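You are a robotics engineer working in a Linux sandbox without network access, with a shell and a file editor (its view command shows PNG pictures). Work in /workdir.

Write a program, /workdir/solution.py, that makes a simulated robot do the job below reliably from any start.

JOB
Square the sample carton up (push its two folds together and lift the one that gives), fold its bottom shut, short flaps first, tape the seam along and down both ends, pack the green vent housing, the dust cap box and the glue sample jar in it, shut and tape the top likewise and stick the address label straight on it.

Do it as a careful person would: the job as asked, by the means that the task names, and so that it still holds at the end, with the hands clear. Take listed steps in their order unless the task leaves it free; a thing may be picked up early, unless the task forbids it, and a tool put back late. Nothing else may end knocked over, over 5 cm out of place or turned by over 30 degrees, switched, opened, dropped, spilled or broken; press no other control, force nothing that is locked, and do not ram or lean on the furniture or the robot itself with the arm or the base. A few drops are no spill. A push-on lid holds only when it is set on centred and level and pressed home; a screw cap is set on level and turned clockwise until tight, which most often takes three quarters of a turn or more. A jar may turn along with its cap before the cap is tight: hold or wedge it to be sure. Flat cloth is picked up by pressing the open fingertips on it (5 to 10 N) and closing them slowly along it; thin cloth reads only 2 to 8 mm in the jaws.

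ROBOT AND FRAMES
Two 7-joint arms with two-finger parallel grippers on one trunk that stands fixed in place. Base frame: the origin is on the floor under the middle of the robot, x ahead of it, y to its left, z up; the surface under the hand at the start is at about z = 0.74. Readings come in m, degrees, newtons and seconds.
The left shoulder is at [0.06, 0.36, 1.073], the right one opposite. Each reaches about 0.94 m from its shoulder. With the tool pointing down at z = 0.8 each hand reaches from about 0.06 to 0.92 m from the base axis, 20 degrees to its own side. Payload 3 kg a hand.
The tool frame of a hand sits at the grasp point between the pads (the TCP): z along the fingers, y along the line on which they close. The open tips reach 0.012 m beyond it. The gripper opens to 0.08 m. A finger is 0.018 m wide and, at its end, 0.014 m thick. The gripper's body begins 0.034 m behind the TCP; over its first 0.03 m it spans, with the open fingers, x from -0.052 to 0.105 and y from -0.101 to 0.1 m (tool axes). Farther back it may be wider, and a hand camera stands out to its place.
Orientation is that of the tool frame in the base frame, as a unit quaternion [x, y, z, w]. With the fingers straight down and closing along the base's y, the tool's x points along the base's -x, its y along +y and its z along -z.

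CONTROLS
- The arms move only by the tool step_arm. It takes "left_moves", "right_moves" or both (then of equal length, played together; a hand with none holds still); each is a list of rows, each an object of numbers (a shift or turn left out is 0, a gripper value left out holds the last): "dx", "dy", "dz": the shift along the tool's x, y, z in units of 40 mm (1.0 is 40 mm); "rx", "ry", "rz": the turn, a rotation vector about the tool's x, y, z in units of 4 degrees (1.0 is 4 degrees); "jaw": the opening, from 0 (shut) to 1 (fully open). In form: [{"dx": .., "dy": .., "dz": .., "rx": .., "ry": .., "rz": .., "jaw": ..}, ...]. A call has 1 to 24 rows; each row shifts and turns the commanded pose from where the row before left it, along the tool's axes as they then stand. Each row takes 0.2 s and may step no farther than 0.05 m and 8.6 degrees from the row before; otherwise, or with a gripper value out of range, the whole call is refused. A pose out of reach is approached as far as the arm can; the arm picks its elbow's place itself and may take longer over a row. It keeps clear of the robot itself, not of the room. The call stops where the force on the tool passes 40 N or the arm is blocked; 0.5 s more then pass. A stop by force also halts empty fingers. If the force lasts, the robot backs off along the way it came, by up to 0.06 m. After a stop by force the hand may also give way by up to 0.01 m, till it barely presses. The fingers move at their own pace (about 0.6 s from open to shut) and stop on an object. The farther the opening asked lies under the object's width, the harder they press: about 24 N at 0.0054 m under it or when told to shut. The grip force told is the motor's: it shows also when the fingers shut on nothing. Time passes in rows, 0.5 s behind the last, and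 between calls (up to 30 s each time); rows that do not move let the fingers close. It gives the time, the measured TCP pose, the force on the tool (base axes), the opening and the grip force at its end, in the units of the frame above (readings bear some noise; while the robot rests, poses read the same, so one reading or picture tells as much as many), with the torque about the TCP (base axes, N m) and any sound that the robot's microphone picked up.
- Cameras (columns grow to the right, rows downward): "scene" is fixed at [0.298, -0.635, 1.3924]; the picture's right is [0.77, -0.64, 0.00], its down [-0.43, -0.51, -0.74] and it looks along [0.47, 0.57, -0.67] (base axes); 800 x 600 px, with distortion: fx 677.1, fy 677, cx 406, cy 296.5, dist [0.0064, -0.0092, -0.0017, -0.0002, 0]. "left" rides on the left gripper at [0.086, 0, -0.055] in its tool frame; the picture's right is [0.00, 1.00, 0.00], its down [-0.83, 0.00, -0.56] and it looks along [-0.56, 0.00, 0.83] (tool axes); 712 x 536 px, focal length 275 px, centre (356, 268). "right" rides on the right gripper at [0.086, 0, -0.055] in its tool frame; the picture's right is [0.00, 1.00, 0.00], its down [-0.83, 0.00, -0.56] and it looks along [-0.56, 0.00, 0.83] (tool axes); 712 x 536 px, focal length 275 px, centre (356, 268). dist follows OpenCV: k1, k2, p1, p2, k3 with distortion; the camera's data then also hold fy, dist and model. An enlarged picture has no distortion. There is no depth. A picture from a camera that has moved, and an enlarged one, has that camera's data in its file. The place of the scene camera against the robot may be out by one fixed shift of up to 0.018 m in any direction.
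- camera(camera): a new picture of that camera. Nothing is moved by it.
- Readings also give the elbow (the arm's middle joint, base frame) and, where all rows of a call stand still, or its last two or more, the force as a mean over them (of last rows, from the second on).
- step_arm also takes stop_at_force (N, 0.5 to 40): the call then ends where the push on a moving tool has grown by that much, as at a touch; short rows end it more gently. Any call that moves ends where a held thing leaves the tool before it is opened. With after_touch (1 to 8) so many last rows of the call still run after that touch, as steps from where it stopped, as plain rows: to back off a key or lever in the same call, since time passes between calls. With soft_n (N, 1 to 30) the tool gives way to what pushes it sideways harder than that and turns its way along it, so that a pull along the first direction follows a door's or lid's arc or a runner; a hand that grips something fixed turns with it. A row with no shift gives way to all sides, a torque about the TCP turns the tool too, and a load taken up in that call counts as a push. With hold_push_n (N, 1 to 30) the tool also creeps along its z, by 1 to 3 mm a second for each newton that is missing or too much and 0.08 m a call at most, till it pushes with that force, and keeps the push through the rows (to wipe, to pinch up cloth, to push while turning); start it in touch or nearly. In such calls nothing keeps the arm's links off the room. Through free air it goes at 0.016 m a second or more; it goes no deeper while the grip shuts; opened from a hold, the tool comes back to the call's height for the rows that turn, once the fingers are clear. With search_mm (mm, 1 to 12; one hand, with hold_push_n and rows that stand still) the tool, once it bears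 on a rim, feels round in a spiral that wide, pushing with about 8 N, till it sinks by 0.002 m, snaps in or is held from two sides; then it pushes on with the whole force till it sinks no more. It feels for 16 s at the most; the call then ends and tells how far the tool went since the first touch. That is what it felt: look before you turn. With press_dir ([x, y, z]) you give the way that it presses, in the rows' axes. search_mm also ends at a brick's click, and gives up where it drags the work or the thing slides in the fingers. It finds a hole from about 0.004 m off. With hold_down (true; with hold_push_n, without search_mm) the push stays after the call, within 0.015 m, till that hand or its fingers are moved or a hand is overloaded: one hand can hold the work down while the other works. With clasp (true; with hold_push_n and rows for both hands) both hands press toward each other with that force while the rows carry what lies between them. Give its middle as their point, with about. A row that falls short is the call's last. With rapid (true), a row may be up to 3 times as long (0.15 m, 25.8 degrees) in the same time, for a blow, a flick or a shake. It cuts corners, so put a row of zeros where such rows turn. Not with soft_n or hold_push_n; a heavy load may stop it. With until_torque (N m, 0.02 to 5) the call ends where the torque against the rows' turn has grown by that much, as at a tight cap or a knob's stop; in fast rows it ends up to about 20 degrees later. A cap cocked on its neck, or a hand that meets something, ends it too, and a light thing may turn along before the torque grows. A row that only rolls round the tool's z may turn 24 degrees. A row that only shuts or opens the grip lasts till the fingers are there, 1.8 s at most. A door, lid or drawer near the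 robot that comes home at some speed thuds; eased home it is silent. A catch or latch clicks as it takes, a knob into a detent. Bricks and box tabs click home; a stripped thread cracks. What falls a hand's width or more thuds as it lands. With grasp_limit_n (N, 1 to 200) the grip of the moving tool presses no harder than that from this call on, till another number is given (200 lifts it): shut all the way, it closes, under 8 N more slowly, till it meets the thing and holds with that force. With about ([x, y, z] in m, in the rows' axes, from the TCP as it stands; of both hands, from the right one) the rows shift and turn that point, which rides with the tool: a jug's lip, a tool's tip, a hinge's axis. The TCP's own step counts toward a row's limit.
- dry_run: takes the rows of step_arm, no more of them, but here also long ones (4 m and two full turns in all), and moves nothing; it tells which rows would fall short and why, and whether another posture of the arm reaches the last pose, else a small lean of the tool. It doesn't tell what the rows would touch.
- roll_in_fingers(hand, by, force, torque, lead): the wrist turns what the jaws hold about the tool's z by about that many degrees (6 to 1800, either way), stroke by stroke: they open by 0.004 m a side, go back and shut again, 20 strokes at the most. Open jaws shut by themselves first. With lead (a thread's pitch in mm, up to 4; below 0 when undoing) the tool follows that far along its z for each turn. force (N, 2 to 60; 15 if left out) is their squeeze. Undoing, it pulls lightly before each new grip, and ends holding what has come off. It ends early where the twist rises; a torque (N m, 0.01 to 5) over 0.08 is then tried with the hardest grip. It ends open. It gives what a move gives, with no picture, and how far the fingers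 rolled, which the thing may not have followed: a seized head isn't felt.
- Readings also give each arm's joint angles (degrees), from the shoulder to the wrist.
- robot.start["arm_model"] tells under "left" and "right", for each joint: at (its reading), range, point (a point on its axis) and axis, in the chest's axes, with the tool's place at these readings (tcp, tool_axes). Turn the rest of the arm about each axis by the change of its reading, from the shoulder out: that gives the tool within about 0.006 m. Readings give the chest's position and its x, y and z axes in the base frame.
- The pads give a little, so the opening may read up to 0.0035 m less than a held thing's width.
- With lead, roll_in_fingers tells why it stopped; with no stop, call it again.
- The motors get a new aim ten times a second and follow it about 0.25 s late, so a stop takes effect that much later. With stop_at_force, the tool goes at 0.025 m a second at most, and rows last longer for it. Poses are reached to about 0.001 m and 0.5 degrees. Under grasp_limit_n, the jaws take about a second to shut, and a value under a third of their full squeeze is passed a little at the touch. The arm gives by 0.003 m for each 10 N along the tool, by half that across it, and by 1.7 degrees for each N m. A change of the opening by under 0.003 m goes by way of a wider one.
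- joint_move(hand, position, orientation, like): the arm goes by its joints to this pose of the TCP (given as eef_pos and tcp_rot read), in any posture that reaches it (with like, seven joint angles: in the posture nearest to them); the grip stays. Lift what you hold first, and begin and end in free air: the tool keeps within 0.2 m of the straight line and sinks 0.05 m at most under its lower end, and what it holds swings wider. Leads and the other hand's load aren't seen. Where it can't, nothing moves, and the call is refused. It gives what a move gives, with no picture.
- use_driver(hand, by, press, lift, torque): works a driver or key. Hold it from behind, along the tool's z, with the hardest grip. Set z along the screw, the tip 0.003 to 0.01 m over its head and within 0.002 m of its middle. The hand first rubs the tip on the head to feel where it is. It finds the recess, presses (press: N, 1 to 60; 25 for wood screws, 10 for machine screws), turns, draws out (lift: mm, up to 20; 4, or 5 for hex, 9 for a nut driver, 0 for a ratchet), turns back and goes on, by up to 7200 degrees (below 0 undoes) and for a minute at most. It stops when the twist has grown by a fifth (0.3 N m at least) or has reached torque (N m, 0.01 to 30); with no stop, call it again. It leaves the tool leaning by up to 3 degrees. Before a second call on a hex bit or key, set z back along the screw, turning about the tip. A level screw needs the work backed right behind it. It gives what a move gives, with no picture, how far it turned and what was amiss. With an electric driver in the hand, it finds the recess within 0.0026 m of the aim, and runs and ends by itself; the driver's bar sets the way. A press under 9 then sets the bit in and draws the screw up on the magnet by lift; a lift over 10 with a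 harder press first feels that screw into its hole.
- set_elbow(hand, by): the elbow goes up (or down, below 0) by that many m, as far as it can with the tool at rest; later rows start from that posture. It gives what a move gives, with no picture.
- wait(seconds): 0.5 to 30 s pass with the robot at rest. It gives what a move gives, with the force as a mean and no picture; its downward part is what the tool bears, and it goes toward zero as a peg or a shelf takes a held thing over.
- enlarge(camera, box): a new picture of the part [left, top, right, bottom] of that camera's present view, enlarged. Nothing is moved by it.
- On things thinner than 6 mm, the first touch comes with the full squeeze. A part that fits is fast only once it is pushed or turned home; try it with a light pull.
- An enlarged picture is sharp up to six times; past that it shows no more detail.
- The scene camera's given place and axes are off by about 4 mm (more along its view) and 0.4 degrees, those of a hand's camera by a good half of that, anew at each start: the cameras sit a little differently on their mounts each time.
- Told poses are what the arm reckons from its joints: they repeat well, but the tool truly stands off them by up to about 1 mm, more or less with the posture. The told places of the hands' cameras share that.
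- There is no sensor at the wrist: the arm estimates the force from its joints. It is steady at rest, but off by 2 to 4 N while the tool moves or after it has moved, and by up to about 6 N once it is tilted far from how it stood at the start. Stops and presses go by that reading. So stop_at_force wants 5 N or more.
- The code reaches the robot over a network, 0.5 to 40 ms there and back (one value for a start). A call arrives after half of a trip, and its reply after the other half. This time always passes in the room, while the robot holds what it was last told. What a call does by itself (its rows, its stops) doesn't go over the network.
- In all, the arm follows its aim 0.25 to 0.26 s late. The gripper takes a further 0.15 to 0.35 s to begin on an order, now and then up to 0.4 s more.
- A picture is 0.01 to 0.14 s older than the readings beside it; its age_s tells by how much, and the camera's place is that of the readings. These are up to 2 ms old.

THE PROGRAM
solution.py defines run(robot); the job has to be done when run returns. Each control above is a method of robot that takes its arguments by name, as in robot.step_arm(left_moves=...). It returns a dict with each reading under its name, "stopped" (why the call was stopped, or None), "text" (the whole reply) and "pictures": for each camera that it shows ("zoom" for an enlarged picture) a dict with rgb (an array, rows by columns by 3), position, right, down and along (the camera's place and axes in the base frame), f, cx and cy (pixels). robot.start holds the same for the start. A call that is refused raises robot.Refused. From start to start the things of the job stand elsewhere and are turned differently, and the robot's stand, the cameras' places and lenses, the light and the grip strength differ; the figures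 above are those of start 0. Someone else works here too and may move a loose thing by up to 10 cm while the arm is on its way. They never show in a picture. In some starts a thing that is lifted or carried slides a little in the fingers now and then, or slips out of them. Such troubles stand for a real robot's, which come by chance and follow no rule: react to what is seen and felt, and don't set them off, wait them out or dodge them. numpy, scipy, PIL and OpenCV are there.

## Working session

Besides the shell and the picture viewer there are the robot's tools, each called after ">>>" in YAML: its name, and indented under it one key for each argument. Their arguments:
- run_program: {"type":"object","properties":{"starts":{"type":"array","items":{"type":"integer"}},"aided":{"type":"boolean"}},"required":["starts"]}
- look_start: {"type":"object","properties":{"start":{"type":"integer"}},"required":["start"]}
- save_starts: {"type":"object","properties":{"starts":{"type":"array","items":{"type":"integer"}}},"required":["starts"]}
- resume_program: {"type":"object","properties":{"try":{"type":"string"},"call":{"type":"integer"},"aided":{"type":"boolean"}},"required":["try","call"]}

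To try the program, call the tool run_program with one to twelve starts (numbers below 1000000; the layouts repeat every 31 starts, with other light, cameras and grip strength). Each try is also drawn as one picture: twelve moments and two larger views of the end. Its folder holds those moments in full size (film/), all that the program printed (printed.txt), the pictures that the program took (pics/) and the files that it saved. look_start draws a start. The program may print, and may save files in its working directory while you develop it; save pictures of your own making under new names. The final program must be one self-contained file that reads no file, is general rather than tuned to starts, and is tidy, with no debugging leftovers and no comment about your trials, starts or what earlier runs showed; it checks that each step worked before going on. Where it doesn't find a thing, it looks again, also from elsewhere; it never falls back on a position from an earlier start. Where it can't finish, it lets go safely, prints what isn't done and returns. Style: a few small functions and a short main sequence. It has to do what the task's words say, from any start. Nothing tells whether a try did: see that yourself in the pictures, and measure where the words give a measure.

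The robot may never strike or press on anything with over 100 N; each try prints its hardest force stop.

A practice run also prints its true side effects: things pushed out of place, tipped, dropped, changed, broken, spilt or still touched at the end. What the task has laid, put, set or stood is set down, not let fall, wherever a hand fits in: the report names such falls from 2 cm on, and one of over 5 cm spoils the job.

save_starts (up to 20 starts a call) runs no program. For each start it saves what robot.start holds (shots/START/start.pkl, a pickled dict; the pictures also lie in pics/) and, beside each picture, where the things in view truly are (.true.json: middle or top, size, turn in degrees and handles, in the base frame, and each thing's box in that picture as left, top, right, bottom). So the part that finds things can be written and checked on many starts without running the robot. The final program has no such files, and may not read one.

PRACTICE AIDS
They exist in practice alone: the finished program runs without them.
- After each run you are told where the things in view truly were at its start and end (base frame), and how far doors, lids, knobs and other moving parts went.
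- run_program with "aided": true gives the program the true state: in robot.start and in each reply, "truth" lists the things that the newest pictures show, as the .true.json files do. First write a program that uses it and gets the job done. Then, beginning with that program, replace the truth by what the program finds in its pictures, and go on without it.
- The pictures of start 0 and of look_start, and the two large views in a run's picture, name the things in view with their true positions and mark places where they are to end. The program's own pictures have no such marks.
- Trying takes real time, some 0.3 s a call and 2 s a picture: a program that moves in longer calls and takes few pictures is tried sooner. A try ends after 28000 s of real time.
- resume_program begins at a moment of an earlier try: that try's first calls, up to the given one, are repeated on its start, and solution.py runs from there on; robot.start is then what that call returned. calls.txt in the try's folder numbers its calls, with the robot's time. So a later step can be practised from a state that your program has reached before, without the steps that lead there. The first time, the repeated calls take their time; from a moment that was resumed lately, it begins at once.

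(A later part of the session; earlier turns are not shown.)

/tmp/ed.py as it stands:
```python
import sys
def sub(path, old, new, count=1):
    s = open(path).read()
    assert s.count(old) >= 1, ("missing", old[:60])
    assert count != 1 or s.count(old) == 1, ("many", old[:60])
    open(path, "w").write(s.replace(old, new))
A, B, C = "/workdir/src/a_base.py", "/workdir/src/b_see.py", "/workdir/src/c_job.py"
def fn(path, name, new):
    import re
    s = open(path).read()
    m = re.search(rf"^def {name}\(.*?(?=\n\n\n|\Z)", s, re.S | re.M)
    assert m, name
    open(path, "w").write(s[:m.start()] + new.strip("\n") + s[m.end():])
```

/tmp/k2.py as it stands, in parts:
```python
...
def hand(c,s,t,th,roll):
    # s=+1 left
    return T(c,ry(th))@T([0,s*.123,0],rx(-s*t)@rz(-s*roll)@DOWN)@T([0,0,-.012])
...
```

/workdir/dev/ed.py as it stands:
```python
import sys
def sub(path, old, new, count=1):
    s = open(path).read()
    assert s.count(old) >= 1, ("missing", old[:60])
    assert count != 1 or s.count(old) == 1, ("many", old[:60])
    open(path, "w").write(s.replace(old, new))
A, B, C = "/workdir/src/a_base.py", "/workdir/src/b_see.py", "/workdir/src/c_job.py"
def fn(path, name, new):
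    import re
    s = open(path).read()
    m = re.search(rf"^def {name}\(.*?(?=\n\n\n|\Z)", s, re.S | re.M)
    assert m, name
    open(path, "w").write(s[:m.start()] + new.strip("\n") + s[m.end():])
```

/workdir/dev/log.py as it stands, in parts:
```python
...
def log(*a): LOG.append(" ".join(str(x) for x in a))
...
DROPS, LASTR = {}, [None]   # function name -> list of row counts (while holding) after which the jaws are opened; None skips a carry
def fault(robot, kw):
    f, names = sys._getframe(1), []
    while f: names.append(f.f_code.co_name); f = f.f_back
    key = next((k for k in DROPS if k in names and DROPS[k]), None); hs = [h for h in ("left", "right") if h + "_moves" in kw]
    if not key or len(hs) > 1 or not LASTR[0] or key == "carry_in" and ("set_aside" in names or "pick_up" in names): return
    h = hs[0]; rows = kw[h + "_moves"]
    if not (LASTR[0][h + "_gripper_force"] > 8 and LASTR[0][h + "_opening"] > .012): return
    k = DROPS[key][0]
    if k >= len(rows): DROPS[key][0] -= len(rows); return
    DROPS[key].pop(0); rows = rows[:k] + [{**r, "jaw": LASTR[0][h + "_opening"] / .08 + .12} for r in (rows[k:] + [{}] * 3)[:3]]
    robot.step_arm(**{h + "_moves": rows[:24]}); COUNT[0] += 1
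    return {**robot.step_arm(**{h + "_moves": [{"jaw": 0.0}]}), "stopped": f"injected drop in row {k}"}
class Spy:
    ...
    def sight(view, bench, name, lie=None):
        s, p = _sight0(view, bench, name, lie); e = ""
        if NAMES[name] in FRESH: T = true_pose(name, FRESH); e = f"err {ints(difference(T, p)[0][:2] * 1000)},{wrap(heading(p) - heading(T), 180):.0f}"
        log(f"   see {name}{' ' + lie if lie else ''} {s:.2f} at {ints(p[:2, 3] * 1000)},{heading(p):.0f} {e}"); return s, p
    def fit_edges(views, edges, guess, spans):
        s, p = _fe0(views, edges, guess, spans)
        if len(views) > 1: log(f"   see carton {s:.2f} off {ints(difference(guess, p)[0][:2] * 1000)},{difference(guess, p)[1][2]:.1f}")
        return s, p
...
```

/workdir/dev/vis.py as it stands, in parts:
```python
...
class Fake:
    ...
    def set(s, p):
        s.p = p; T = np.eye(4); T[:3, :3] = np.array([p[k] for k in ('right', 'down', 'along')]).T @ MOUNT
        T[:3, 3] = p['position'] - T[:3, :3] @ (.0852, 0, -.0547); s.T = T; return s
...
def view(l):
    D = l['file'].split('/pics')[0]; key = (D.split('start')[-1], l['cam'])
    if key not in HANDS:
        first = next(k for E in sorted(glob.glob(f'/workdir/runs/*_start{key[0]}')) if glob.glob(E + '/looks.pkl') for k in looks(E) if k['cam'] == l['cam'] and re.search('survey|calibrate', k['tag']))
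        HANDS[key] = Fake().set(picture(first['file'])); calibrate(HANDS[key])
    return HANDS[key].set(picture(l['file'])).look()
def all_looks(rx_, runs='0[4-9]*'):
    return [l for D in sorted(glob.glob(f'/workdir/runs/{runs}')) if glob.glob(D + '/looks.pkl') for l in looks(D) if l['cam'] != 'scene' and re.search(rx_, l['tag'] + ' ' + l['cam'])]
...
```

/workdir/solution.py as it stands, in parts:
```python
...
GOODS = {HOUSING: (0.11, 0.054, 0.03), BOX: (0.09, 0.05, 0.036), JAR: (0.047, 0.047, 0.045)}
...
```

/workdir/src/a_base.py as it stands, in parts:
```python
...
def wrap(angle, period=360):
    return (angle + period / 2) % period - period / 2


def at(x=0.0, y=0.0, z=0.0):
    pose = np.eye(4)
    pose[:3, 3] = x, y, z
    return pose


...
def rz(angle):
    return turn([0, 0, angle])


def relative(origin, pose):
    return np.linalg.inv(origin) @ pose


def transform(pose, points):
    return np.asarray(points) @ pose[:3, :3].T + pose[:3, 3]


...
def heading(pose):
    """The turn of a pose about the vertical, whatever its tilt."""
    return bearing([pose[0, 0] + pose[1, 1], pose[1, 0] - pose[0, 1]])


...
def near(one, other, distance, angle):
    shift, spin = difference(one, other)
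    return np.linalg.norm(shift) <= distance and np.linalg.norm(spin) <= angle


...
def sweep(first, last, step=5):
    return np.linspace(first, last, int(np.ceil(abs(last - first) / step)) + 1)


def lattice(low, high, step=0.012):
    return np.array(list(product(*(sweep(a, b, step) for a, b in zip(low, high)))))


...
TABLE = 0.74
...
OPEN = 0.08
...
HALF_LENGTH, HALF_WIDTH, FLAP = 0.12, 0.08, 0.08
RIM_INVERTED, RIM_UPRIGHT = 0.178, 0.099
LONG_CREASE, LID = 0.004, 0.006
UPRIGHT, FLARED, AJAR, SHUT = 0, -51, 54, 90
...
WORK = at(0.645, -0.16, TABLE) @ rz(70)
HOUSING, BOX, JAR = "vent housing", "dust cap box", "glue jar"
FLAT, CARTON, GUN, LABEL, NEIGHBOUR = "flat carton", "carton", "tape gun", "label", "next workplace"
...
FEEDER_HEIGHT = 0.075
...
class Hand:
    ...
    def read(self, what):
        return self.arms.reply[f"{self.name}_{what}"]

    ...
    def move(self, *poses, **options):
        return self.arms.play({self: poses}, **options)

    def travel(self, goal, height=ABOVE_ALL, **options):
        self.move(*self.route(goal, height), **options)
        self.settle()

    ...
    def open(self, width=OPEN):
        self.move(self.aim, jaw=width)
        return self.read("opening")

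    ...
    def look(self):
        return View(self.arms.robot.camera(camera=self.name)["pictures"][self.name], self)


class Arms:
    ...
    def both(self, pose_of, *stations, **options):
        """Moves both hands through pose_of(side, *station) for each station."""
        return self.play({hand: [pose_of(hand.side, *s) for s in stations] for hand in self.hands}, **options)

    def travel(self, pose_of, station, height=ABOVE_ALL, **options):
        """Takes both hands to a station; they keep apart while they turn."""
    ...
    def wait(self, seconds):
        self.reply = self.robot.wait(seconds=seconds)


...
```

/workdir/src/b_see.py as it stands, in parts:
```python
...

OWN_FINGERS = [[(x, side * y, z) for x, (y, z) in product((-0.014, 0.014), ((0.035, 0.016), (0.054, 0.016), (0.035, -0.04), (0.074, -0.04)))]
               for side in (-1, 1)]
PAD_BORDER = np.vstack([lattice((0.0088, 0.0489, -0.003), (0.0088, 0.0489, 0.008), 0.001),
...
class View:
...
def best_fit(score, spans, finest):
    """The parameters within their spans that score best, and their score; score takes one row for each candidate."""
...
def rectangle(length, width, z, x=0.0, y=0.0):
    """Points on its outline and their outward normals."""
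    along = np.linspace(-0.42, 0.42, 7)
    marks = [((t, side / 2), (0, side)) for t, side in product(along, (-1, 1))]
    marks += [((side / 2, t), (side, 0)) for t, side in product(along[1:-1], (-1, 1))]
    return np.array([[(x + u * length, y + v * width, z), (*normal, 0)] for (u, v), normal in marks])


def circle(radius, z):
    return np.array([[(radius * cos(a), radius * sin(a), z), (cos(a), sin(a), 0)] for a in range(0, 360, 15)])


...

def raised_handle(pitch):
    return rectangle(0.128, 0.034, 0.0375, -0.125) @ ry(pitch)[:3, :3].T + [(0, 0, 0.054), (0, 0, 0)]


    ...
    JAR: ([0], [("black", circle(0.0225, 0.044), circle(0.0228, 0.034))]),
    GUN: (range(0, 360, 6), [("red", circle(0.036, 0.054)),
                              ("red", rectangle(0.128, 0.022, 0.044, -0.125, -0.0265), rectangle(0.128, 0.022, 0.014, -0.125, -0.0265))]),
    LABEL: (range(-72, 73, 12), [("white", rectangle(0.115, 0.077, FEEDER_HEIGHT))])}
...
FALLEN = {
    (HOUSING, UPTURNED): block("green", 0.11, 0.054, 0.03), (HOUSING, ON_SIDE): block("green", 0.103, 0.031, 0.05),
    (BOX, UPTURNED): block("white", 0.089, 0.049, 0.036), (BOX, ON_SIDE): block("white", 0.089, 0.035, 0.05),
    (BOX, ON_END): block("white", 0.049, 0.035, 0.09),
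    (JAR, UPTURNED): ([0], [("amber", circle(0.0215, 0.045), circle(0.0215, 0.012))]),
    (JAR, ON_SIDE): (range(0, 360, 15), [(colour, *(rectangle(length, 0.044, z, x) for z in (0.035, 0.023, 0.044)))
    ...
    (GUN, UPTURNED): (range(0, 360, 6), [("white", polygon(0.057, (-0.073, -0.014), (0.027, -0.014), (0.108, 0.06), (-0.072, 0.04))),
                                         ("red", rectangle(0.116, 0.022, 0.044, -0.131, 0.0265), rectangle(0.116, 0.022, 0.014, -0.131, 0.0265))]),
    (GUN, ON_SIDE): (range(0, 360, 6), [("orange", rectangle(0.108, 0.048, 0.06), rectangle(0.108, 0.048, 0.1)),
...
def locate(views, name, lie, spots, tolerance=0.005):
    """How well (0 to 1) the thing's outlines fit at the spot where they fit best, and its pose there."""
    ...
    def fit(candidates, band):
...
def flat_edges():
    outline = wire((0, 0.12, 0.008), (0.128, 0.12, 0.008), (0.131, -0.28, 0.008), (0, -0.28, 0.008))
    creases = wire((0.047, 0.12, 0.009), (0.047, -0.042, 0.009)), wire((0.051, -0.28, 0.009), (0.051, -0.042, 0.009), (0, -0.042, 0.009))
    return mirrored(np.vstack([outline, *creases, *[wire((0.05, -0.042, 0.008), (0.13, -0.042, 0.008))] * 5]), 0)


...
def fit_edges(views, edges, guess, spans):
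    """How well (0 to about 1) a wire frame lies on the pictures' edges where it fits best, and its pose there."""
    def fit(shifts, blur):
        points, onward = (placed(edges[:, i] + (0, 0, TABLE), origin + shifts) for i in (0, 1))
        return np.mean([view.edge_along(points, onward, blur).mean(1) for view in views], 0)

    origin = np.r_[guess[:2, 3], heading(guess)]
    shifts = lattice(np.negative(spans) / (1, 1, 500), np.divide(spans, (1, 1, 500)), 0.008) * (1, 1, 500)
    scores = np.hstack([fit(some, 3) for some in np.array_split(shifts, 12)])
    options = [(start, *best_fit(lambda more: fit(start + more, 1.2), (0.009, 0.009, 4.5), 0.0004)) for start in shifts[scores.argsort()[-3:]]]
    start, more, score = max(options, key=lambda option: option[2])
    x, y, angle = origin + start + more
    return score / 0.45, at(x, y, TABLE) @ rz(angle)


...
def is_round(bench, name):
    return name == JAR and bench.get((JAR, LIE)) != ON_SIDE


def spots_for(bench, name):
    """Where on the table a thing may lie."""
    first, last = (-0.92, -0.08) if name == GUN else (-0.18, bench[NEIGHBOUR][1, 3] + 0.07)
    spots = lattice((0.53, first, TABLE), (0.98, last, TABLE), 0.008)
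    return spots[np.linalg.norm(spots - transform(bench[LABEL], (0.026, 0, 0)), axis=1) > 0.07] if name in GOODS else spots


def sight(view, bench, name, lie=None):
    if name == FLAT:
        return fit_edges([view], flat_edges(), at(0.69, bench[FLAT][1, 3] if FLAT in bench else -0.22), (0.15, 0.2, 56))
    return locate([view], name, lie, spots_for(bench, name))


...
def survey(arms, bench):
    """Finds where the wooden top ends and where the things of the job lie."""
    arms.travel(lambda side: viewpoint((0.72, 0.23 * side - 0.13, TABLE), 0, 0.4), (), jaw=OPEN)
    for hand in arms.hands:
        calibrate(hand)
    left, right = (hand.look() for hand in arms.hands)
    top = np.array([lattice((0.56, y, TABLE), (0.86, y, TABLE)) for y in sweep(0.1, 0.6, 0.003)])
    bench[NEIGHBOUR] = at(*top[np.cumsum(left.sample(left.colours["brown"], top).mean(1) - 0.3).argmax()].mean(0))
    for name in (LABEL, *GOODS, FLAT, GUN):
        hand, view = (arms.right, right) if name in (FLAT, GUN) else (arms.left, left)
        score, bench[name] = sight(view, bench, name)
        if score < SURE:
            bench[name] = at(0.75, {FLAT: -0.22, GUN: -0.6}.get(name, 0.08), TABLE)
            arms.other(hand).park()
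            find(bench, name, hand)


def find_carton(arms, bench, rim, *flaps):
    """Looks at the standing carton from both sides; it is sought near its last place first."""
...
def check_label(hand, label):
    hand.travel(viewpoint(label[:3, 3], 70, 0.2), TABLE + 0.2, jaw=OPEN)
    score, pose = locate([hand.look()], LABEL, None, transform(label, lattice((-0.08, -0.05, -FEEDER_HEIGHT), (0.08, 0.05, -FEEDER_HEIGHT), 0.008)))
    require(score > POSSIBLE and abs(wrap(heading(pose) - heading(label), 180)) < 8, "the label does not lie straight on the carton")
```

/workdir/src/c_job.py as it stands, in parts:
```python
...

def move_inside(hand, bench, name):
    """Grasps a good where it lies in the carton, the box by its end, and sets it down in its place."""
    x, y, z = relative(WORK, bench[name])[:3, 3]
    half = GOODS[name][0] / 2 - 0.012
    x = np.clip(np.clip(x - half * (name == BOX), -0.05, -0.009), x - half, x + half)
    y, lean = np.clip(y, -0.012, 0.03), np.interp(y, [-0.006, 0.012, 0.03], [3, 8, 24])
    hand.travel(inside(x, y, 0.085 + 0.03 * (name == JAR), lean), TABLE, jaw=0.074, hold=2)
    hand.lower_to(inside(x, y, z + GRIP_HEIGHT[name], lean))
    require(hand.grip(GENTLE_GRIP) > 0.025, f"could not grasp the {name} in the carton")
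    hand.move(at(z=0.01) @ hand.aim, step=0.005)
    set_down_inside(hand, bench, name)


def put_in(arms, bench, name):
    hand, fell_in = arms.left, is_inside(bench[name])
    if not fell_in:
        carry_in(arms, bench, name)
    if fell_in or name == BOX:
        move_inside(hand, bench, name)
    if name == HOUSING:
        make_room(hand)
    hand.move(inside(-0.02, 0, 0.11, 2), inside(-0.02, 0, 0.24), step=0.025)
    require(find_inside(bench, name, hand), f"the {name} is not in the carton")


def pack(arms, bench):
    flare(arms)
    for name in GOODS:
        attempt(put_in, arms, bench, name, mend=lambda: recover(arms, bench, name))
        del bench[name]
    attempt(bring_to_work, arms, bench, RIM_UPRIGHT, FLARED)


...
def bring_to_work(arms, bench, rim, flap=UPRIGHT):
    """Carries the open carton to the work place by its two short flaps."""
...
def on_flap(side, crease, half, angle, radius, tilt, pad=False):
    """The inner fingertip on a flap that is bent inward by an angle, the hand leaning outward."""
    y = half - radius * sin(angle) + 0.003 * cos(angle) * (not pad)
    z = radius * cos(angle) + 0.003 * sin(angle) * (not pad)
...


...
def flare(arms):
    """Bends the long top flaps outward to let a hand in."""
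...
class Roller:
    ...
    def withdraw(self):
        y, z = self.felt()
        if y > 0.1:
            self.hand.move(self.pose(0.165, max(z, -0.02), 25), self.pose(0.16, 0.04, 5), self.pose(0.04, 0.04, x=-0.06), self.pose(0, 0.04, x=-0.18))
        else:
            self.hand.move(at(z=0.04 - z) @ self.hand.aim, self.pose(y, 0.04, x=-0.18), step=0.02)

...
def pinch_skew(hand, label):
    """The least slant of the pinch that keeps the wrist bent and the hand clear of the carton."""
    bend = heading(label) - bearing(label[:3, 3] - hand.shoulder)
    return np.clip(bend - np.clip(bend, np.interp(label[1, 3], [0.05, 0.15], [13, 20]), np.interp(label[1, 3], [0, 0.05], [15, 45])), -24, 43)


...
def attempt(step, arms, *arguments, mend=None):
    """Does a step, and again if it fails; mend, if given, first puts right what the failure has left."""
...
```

```bash
cd /workdir && python3 - <<'E'
import glob,re
for D in sorted(glob.glob('runs/0[78]*')):
    if not glob.glob(D+'/log.txt'): continue
    L=open(D+'/log.txt').read().split('\n'); last=''; prev=''
    for i,l in enumerate(L):
        if l.startswith('#'): prev,last=last,l
        if 'TROUBLE' in l and re.search('left the tool|not in the fingers',l):
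            # skip injected
            inj = any('injected' in k for k in L[i-3:i+1])
            n=int(last.split()[0][1:]); p=int(prev.split()[0][1:])
            if n-p==2 and 'DROPS' in ''.join(L[:i]) and 'o0.0' in last and not any('left the tool' in k for k in L[i-3:i+1]): continue
            f=next((k for k in L[i:i+40] if 'FALLEN' in k),'')
            print(D[5:].replace('_start','s'), n, last.split()[2], re.search(r'[LR]\[.*?\]',last)[0], l.split('TROUBLE')[1][:28],'|',re.sub(r'.*FALLEN (\w+).* true',r'\1',f))
E
```

```text
076s124 13 travel<set_aside L[715,213,861]  stopped in row 8 (left hand | 
076s125 210 travel<put_in L[670,64,980]  stopped in row 18 (left han | 
076s126 110 tape_seam L[586,-139,948]  stopped in row 1 (right han | 
076s137 44 travel<set_aside L[754,52,867]  stopped in row 9 (left hand | 
076s143 188 travel<put_in L[603,252,910]  stopped in row 7 (left hand | 
076s143 246 travel<put_in L[674,45,979]  stopped in row 17 (left han | 
078s127 17 travel<set_aside L[741,69,860]  stopped in row 10 (left han | 
079s154 193 travel<carry_in L[642,139,949]  stopped in row 11 (left han | 
079s155 25 travel<set_aside L[656,107,872]  stopped in row 8 (left hand | glue 663,58,762,142 tilt 0
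079s155 48 travel<set_aside L[623,147,871]  stopped in row 11 (left han | glue 645,60,762,148 tilt 0
081s167 144 grip<turn_gun R[697,-532,1080]  stopped in row 9 (right han | tape 676,-683,789,78 tilt 90
083s174 222 set_down_inside<move_inside L[647,-170,817]  stopped in row 3 (left hand | dust 652,-153,762,71 tilt 0
083s186 202 set_down_inside<move_inside L[647,-171,809]  stopped in row 4 (left hand | dust 654,-153,762,-108 tilt 0
083s198 193 travel<carry_in L[747,230,932]  stopped in row 7 (left hand | dust 750,228,758,-88 tilt 0
084s208 96 straighten_gun<tape_seam R[652,-523,856]  the tape gun is not in the  | tape 732,-581,769,-1 tilt 0
084s208 422 straighten_gun<tape_seam R[802,-623,824]  the tape gun is not in the  | tape 838,-606,769,5 tilt 0
084s208 455 put_gun_back<tape_seam R[804,-624,871]  stopped in row 2 (right han | 
084s210 374 grip<turn_gun R[642,-568,1064]  stopped in row 6 (right han | tape 701,-553,789,-130 tilt 90
084s212 13 travel<set_aside L[613,96,860]  stopped in row 9 (left hand | vent 614,28,755,117 tilt 0
084s212 360 grip<turn_gun R[642,-566,1059]  stopped in row 6 (right han | tape 764,-664,767,-150 tilt 176
084s212 405 grip<turn_gun R[645,-605,1080]  stopped in row 8 (right han | tape 512,-475,750,168 tilt 89
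085s206 317 take_gun<fetch_gun R[646,-584,820]  the tape gun is not in the  | tape 687,-572,769,-14 tilt 0
085s207 88 straighten_gun<tape_seam R[718,-378,1075]  the tape gun is not in the  | tape 838,-399,789,167 tilt 90
085s207 282 grip<turn_gun R[735,-572,1045]  stopped in row 24 (right ha | tape 796,-474,769,150 tilt 0
085s207 347 take_gun<fetch_gun R[634,-578,820]  the tape gun is not in the  | tape 674,-568,769,-10 tilt 0
085s212 410 grip<turn_gun R[754,-619,933]  stopped in row 16 (right ha | tape 665,-613,767,-179 tilt 176
085s212 568 grip<turn_gun R[721,-571,1036]  stopped in row 24 (right ha | tape 714,-589,767,64 tilt 176
085s214 186 put_gun_back<tape_seam R[771,-467,822]  the tape gun is not in the  | tape 806,-478,769,23 tilt 0
085s214 239 straighten_gun<tape_seam R[651,-531,847]  the tape gun is not in the  | tape 750,-479,769,-1 tilt 0
```

```bash
cd /workdir && awk 'length>135 {print FILENAME": "FNR": "length}' src/*.py | tr '\n' ' '; echo; for D in runs/08[1-3]*; do grep "flare<" $D/log.txt 2>/dev/null | tail -1 | grep -o "c\[[^]]*\]\| t[-0-9?,]*$" | tr '\n' ' '; done; echo; grep -h -B1 -A1 "see carton" runs/083*/log.txt | grep "see carton" | awk '{print $3}' | sort -n | uniq -c | head -12 | tr '\n' ' '; sed -n '90,140p' dev/log.py | cut -c1-260
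```

```text
src/b_see.py: 3: 141 src/b_see.py: 129: 138 src/b_see.py: 142: 147 src/b_see.py: 189: 137 src/b_see.py: 201: 139 src/b_see.py: 214: 143 src/b_see.py: 382: 148 src/c_job.py: 66: 138 src/c_job.py: 99: 136 src/c_job.py: 118: 138 src/c_job.py: 266: 138 src/c_job.py: 342: 138 src/c_job.py: 471: 137 src/c_job.py: 520: 150 src/c_job.py: 732: 142 
c[615,-235,792 159 90]  t-1,-1,-51,-50 c[614,-236,792 159 90]  t-1,-1,-51,-50 c[622,-240,792 159 90]  t-1,-1,-51,-50 c[617,-237,792 159 90]  t-1,-1,-50,-50 c[621,-239,792 160 90]  t-1,-1,-50,-51 c[616,-237,792 159 90]  t-1,-1,-50,-49 c[620,-236,792 159 90]  t-1,-1,-50,-51 c[618,-238,792 160 90]  t-1,-1,-50,-50 c[619,-239,792 159 90]  t-1,-1,-51,-51 c[616,-238,792 160 90]  t-1,-1,-51,-50 c[618,-237,792 160 90]  t-1,-1,-51,-51 c[615,-238,792 160 90]  t-1,-1,-51,-50 c[620,-238,792 159 90]  t-1,-1,-50,-50 c[618,-238,792 160 90]  t-1,-1,-51,-50 c[616,-236,792 159 90]  t-1,-1,-51,-50 c[616,-237,792 159 90]  t-1,-1,-51,-50 c[616,-236,792 159 90]  t-1,-1,-50,-50 c[621,-239,792 159 90]  t-1,-1,-51,-50 
      1 0.51       2 0.53       3 0.54       2 0.55       2 0.56       5 0.57       5 0.58       2 0.59       3 0.60       3 0.61       1 0.62       5 0.63 if "sight" in globals():
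    _sight0, _fe0, _sf0, _tc0, _lg0 = sight, fit_edges, short_flap_angle, tape_cover, let_go
    def sight(view, bench, name, lie=None):
        s, p = _sight0(view, bench, name, lie); e = ""
        if NAMES[name] in FRESH: T = true_pose(name, FRESH); e = f"err {ints(difference(T, p)[0][:2] * 1000)},{wrap(heading(p) - heading(T), 180):.0f}"
        log(f"   see {name}{' ' + lie if lie else ''} {s:.2f} at {ints(p[:2, 3] * 1000)},{heading(p):.0f} {e}"); return s, p
    def fit_edges(views, edges, guess, spans):
        s, p = _fe0(views, edges, guess, spans)
        if len(views) > 1: log(f"   see carton {s:.2f} off {ints(difference(guess, p)[0][:2] * 1000)},{difference(guess, p)[1][2]:.1f}")
        return s, p
    _ff0, _fi0 = find_fallen, find_inside
    def told(bench, name): t = TRUTH.get(NAMES[name]); return f"at {ints(bench[name][:3, 3] * 1000)},{heading(bench[name]):.0f}" + (f" true {ints(np.array(t['centre']) * 1000)},{t['yaw']:.0f} tilt {t['tilt']}" if t else "")
    def find_fallen(bench, name, hand): v = _ff0(bench, name, hand); log("   FALLEN", name, v, bench.get((name, LIE)), told(bench, name)); return v
    def find_inside(bench, name, hand): v = _fi0(bench, name, hand); log("   inside" if v else "   NOT INSIDE", name, told(bench, name), "rel", ints(relative(WORK, bench[name])[:2, 3] * 1000)); return v
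    def short_flap_angle(*a): v = _sf0(*a); log("   see flap", v); return v
    def tape_cover(*a): v = _tc0(*a); log("   see tape", ints(np.array(v) * 100)); return v
    def let_go(arms): sys.exc_info()[1] and log("   TROUBLE", sys.exc_info()[1]); _lg0(arms)
_run = run
def run(robot):
    COUNT[0] = BASE; AIMS[BASE] = AIM
    STEPS[:] = [(n, logged(i, n, s), *a) for i, (n, s, *a) in enumerate(STEPS[FIRST:LAST + 1])]
    try: _run(Spy(robot))
    except Exception: log("CRASH", traceback.format_exc()[-1200:]); print("CRASH")
    open("log.txt", "w").write("\n".join(LOG) + "\n"); pickle.dump(LOOKS, open("looks.pkl", "wb")); pickle.dump(AIMS, open("aims.pkl", "wb"))
```

```bash
cd /workdir && python3 - <<'E'
import glob,re
import numpy as np
nrun=0
for D in sorted(glob.glob('runs/0[5-8]*')):
    if not glob.glob(D+'/log.txt'): continue
    nrun+=1
    L=open(D+'/log.txt').read().split('\n'); seen={}; n='';c0=None
    for l in L:
        if l.startswith('#'):
            n=' '.join(l.split()[:3])
            if re.search('grip|slide|topple|drag_into_place<|break',l.split()[2]): seen={}
            m=re.search(r' c\[(-?\d+),(-?\d+)',l)
            if m:
                c=np.array([int(m[1]),int(m[2])])
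                if c0 is not None and np.linalg.norm(c-c0)>15 and l.split()[2].startswith('travel'): print(D[5:],n,'CARTON',c0,c)
                c0=c
            elif not l.split()[2].startswith('travel'): c0=None
        m=re.match(r'   see (.*?) (\d\.\d\d) at (-?\d+),(-?\d+)',l)
        if m and float(m[2])>.7:
            p=np.array([int(m[3]),int(m[4])])
            if m[1] in seen and np.linalg.norm(p-seen[m[1]])>15: print(D[5:],n,m[1],seen[m[1]],p)
            seen[m[1]]=p
print(nrun)
E
```

```text
053_start43 #159 407s travel<pick_up CARTON [ 654 -190] [568  84]
076_start125 #23 35s travel<approach glue jar [745 -43] [772  15]
076_start150 #184 428s travel<find dust cap box [677 160] [660  95]
078_start127 #141 293s travel<slide CARTON [ 627 -188] [ 615 -169]
078_start127 #163 325s travel<slide CARTON [ 619 -172] [ 618 -134]
078_start133 #89 209s travel<look_at tape gun upturned [ 758 -415] [ 748 -401]
078_start133 #91 211s travel<look_at tape gun upturned [ 748 -401] [ 757 -415]
078_start133 #101 233s travel<look_at tape gun upturned [ 678 -542] [ 671 -525]
078_start133 #258 520s travel<look_at dust cap box on its end [779 224] [780 254]
078_start133 #260 524s travel<look_at dust cap box on its end [780 254] [788  28]
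078_start133 #262 526s travel<look_at dust cap box on its end [788  28] [797 248]
078_start133 #271 542s travel<look_at dust cap box on its end [780 222] [780 254]
078_start133 #273 546s travel<look_at dust cap box on its end [780 254] [787  29]
078_start133 #275 548s travel<look_at dust cap box on its end [787  29] [770 243]
078_start133 #324 615s travel<look_at dust cap box on its end [771 221] [772 250]
078_start133 #326 619s travel<look_at dust cap box on its end [772 250] [792 241]
078_start133 #328 622s travel<look_at dust cap box on its end [792 241] [762 245]
078_start133 #337 637s travel<look_at dust cap box on its end [743 220] [761 251]
078_start133 #339 641s travel<look_at dust cap box on its end [761 251] [792 239]
078_start133 #341 643s travel<look_at dust cap box on its end [792 239] [760 245]
078_start133 #350 658s travel<look_at dust cap box on its end [743 221] [772 250]
078_start133 #352 662s travel<look_at dust cap box on its end [772 250] [792 241]
078_start133 #354 664s travel<look_at dust cap box on its end [792 241] [761 245]
078_start133 #363 680s travel<look_at dust cap box on its end [743 221] [772 251]
078_start133 #365 683s travel<look_at dust cap box on its end [772 251] [792 240]
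078_start133 #367 685s travel<look_at dust cap box on its end [792 240] [761 244]
078_start133 #383 707s travel<look_at vent housing on its side [598 133] [578 147]
078_start135 #248 483s travel<look_at glue jar [605 200] [643 129]
078_start135 #286 540s travel<look_at dust cap box on its end [817 120] [838 118]
078_start135 #306 568s travel<look_at vent housing on its side [631 144] [630 128]
078_start135 #330 591s travel<look_at dust cap box on its end [819 119] [664 175]
078_start135 #332 595s travel<look_at dust cap box on its end [664 175] [838 117]
078_start135 #343 614s travel<look_at dust cap box on its end [806 152] [770 164]
078_start135 #345 618s travel<look_at dust cap box upturned [821 144] [825 -69]
078_start135 #345 618s travel<look_at dust cap box on its end [770 164] [827 155]
078_start135 #347 620s travel<look_at dust cap box upturned [825 -69] [822 139]
078_start135 #347 620s travel<look_at dust cap box on its end [827 155] [788 143]
078_start135 #356 635s travel<look_at dust cap box on its end [792 177] [756 188]
078_start135 #358 638s travel<look_at dust cap box on its end [756 188] [813 183]
079_start152 #9 11s travel<approach vent housing [590 175] [612 122]
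079_start152 #11 14s travel<look_at vent housing [612 122] [621 106]
079_start153 #13 18s travel<approach vent housing [599  33] [642  44]
079_start153 #15 22s travel<look_at vent housing [642  44] [696  57]
079_start156 #21 31s travel<approach glue jar [745 -43] [804 -40]
079_start159 #204 463s travel<look_at glue jar [604 300] [613 238]
081_start161 #14 19s travel<approach dust cap box [623  52] [609  -5]
081_start167 #416 878s travel<approach glue jar [797 134] [847 147]
081_start167 #419 882s travel<approach glue jar [847 147] [864 152]
083_start196 #164 397s travel<approach vent housing [748 330] [772 301]
083_start196 #166 401s travel<look_at vent housing [772 301] [789 266]
085_start214 #9 13s travel<approach vent housing [590 176] [619 122]
97
```

```bash
cd /workdir && python3 - <<'E'
exec(open('/workdir/dev/ed.py').read())
sub(B,'''OWN_FINGERS = [[(x, side * y, z) for x, (y, z) in product((-0.014, 0.014), ((0.035, 0.016), (0.054, 0.016), (0.035, -0.04), (0.074, -0.04)))]
               for side in (-1, 1)]''','''FINGER_PROFILE = (0.035, 0.016), (0.054, 0.016), (0.035, -0.04), (0.074, -0.04)
OWN_FINGERS = [[(x, side * y, z) for x, (y, z) in product((-0.014, 0.014), FINGER_PROFILE)] for side in (-1, 1)]''')
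sub(B,'''def raised_handle(pitch):''','''def handle(length, y):
    return "red", *(rectangle(length, 0.022, z, length / 2 - 0.189, y) for z in (0.044, 0.014))


def raised_handle(pitch):''')
sub(B,'''[("red", circle(0.036, 0.054)),
                              ("red", rectangle(0.128, 0.022, 0.044, -0.125, -0.0265), rectangle(0.128, 0.022, 0.014, -0.125, -0.0265))]),''','''[("red", circle(0.036, 0.054)), handle(0.128, -0.0265)]),''')
sub(B,'''("red", rectangle(0.116, 0.022, 0.044, -0.131, 0.0265), rectangle(0.116, 0.022, 0.014, -0.131, 0.0265))]),''','''handle(0.116, 0.0265)]),''')
sub(B,'''    options = [(start, *best_fit(lambda more: fit(start + more, 1.2), (0.009, 0.009, 4.5), 0.0004)) for start in shifts[scores.argsort()[-3:]]]''','''    options = [(start, *best_fit(lambda more: fit(start + more, 1.2), (0.009, 0.009, 4.5), 0.0004))
               for start in shifts[scores.argsort()[-3:]]]''')
sub(B,'''    score, pose = locate([hand.look()], LABEL, None, transform(label, lattice((-0.08, -0.05, -FEEDER_HEIGHT), (0.08, 0.05, -FEEDER_HEIGHT), 0.008)))''','''    spots = transform(label @ at(z=-FEEDER_HEIGHT), lattice((-0.08, -0.05, 0), (0.08, 0.05, 0), 0.008))
    score, pose = locate([hand.look()], LABEL, None, spots)''')
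sub(B,'''            bench[name] = at(0.75, {FLAT: -0.22, GUN: -0.6}.get(name, 0.08), TABLE)
''','''            bench[name] = at(*spots_for(bench, name).mean(0))  # only where the search begins
''')
sub(B,'''    first, last = (-0.92, -0.08) if name == GUN else (-0.18, bench[NEIGHBOUR][1, 3] + 0.07)''','''    first, last = {GUN: (-0.92, -0.08), FLAT: (-0.42, -0.02)}.get(name, (-0.18, bench[NEIGHBOUR][1, 3] + 0.07))''')
sub(B,'''        return fit_edges([view], flat_edges(), at(0.69, bench[FLAT][1, 3] if FLAT in bench else -0.22), (0.15, 0.2, 56))
    return locate([view], name, lie, spots_for(bench, name))''','''        return fit_edges([view], flat_edges(), at(0.69, bench[FLAT][1, 3] if FLAT in bench else spots[:, 1].mean()), (0.15, 0.2, 56))
    return locate([view], name, lie, spots)''')
sub(B,'''def sight(view, bench, name, lie=None):
''','''def sight(view, bench, name, lie=None):
    spots = spots_for(bench, name)
''')
sub(C,'''            self.hand.move(self.pose(0.165, max(z, -0.02), 25), self.pose(0.16, 0.04, 5), self.pose(0.04, 0.04, x=-0.06), self.pose(0, 0.04, x=-0.18))''','''            self.hand.move(self.pose(0.165, max(z, -0.02), 25), self.pose(0.16, 0.04, 5),
                           self.pose(0.04, 0.04, x=-0.06), self.pose(0, 0.04, x=-0.18))''')
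sub(C,'''    return np.clip(bend - np.clip(bend, np.interp(label[1, 3], [0.05, 0.15], [13, 20]), np.interp(label[1, 3], [0, 0.05], [15, 45])), -24, 43)''','''    least, most = np.interp(label[1, 3], [0.05, 0.15], [13, 20]), np.interp(label[1, 3], [0, 0.05], [15, 45])
    return np.clip(bend - np.clip(bend, least, most), -24, 43)''')
sub(C,'''    flare(arms)
''','''    attempt(flare, arms, bench)
''')
fn(C,'flare','''def flare(arms, bench):
    """Bends the long top flaps outward to let a hand in."""
    def pull(side, angle, rise=0.0):
        crease = bench[CARTON] @ at(z=RIM_UPRIGHT + LONG_CREASE + rise) @ rz(-90)
        return on_flap(side, crease, HALF_WIDTH, angle, 0.06, np.interp(angle, [-60, 0], [0, 12]), pad=True)

    arms.travel(pull, (12, 0.05), TABLE + 0.23, jaw=OPEN)
    arms.both(pull, *zip(sweep(12, -88, 6)), step=0.02)
    arms.wait(7)
    arms.both(pull, *zip(sweep(-80, -20, 10)), (-20, 0.06))
    if not near(find_carton(arms, bench, RIM_UPRIGHT, FLARED), WORK, 0.008, 3):
        bring_to_work(arms, bench, RIM_UPRIGHT, FLARED)
''')
sub(C,'''    if fell_in or name == BOX:
''','''    if (fell_in or name == BOX) and fingers_fit(bench, name):
''')
sub(C,'''def move_inside(hand, bench, name):''','''def fingers_fit(bench, name):
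    """Tells whether a good lies in the carton so that the fingers can get round it."""
    place = relative(WORK, bench[name])
    return -0.024 < place[1, 3] < 0.043 and (is_round(bench, name) or abs(wrap(heading(place), 180)) < 25)


def move_inside(hand, bench, name):''')
E
grep -n "def fn\|def sub" -A6 dev/ed.py | head -20; python3 --version
```

```text
2:def sub(path, old, new, count=1):
3-    s = open(path).read()
4-    assert s.count(old) >= 1, ("missing", old[:60])
5-    assert count != 1 or s.count(old) == 1, ("many", old[:60])
6-    open(path, "w").write(s.replace(old, new))
7-A, B, C = "/workdir/src/a_base.py", "/workdir/src/b_see.py", "/workdir/src/c_job.py"
8:def fn(path, name, new):
9-    import re
10-    s = open(path).read()
11-    m = re.search(rf"^def {name}\(.*?(?=\n\n\n|\Z)", s, re.S | re.M)
12-    assert m, name
13-    open(path, "w").write(s[:m.start()] + new.strip("\n") + s[m.end():])
Python 3.13.15
```

```bash
cd /workdir && python3 - <<'E'
exec(open('/workdir/dev/ed.py').read())
sub('/workdir/dev/log.py','''    key = next((k for k in DROPS''','''    if "carry_in" in names and not {"travel", "pick_up", "set_aside"} & set(names): names.append("over")
    key = next((k for k in DROPS''')
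E
cat > dev/x_over.py <<'E'
_ci = carry_in; PLAN = {}
def carry_in(arms, bench, name):
    if not PLAN:
        rng = np.random.default_rng(int(arms.robot.start["pictures"]["left"]["rgb"].sum() % 100000))
        PLAN.update({"": 0, list(GOODS)[rng.integers(3)]: int(rng.integers(2, 12))})
    if name in PLAN: DROPS["over"] = [PLAN.pop(name)]; log("   DROPS", name, DROPS)
    _ci(arms, bench, name)
E
./mk see dev/x_over.py && python3 -m pyflakes solution.py 2>/dev/null | head; python3 - <<'E'
exec(open('/workdir/dev/vis.py').read())
ls=all_looks('survey.* right','085*')
for l in ls[1:8:2]:
    b={NEIGHBOUR:at(0,.3,0)}; v=view(l)
    print([(round(s,2),p[:2,3].round(3)) for s,p in (_sight0(v,b,n) for n in (FLAT,GUN))])
E
```

```text
[(np.float32(1.02), array([ 0.687, -0.202])), (np.float32(1.0), array([ 0.84 , -0.583]))]
[(np.float32(0.97), array([ 0.713, -0.168])), (np.float32(0.93), array([ 0.857, -0.572]))]
[(np.float32(0.96), array([ 0.731, -0.19 ])), (np.float32(0.93), array([ 0.789, -0.6  ]))]
[(np.float32(0.97), array([ 0.73 , -0.189])), (np.float32(0.95), array([ 0.789, -0.6  ]))]
```

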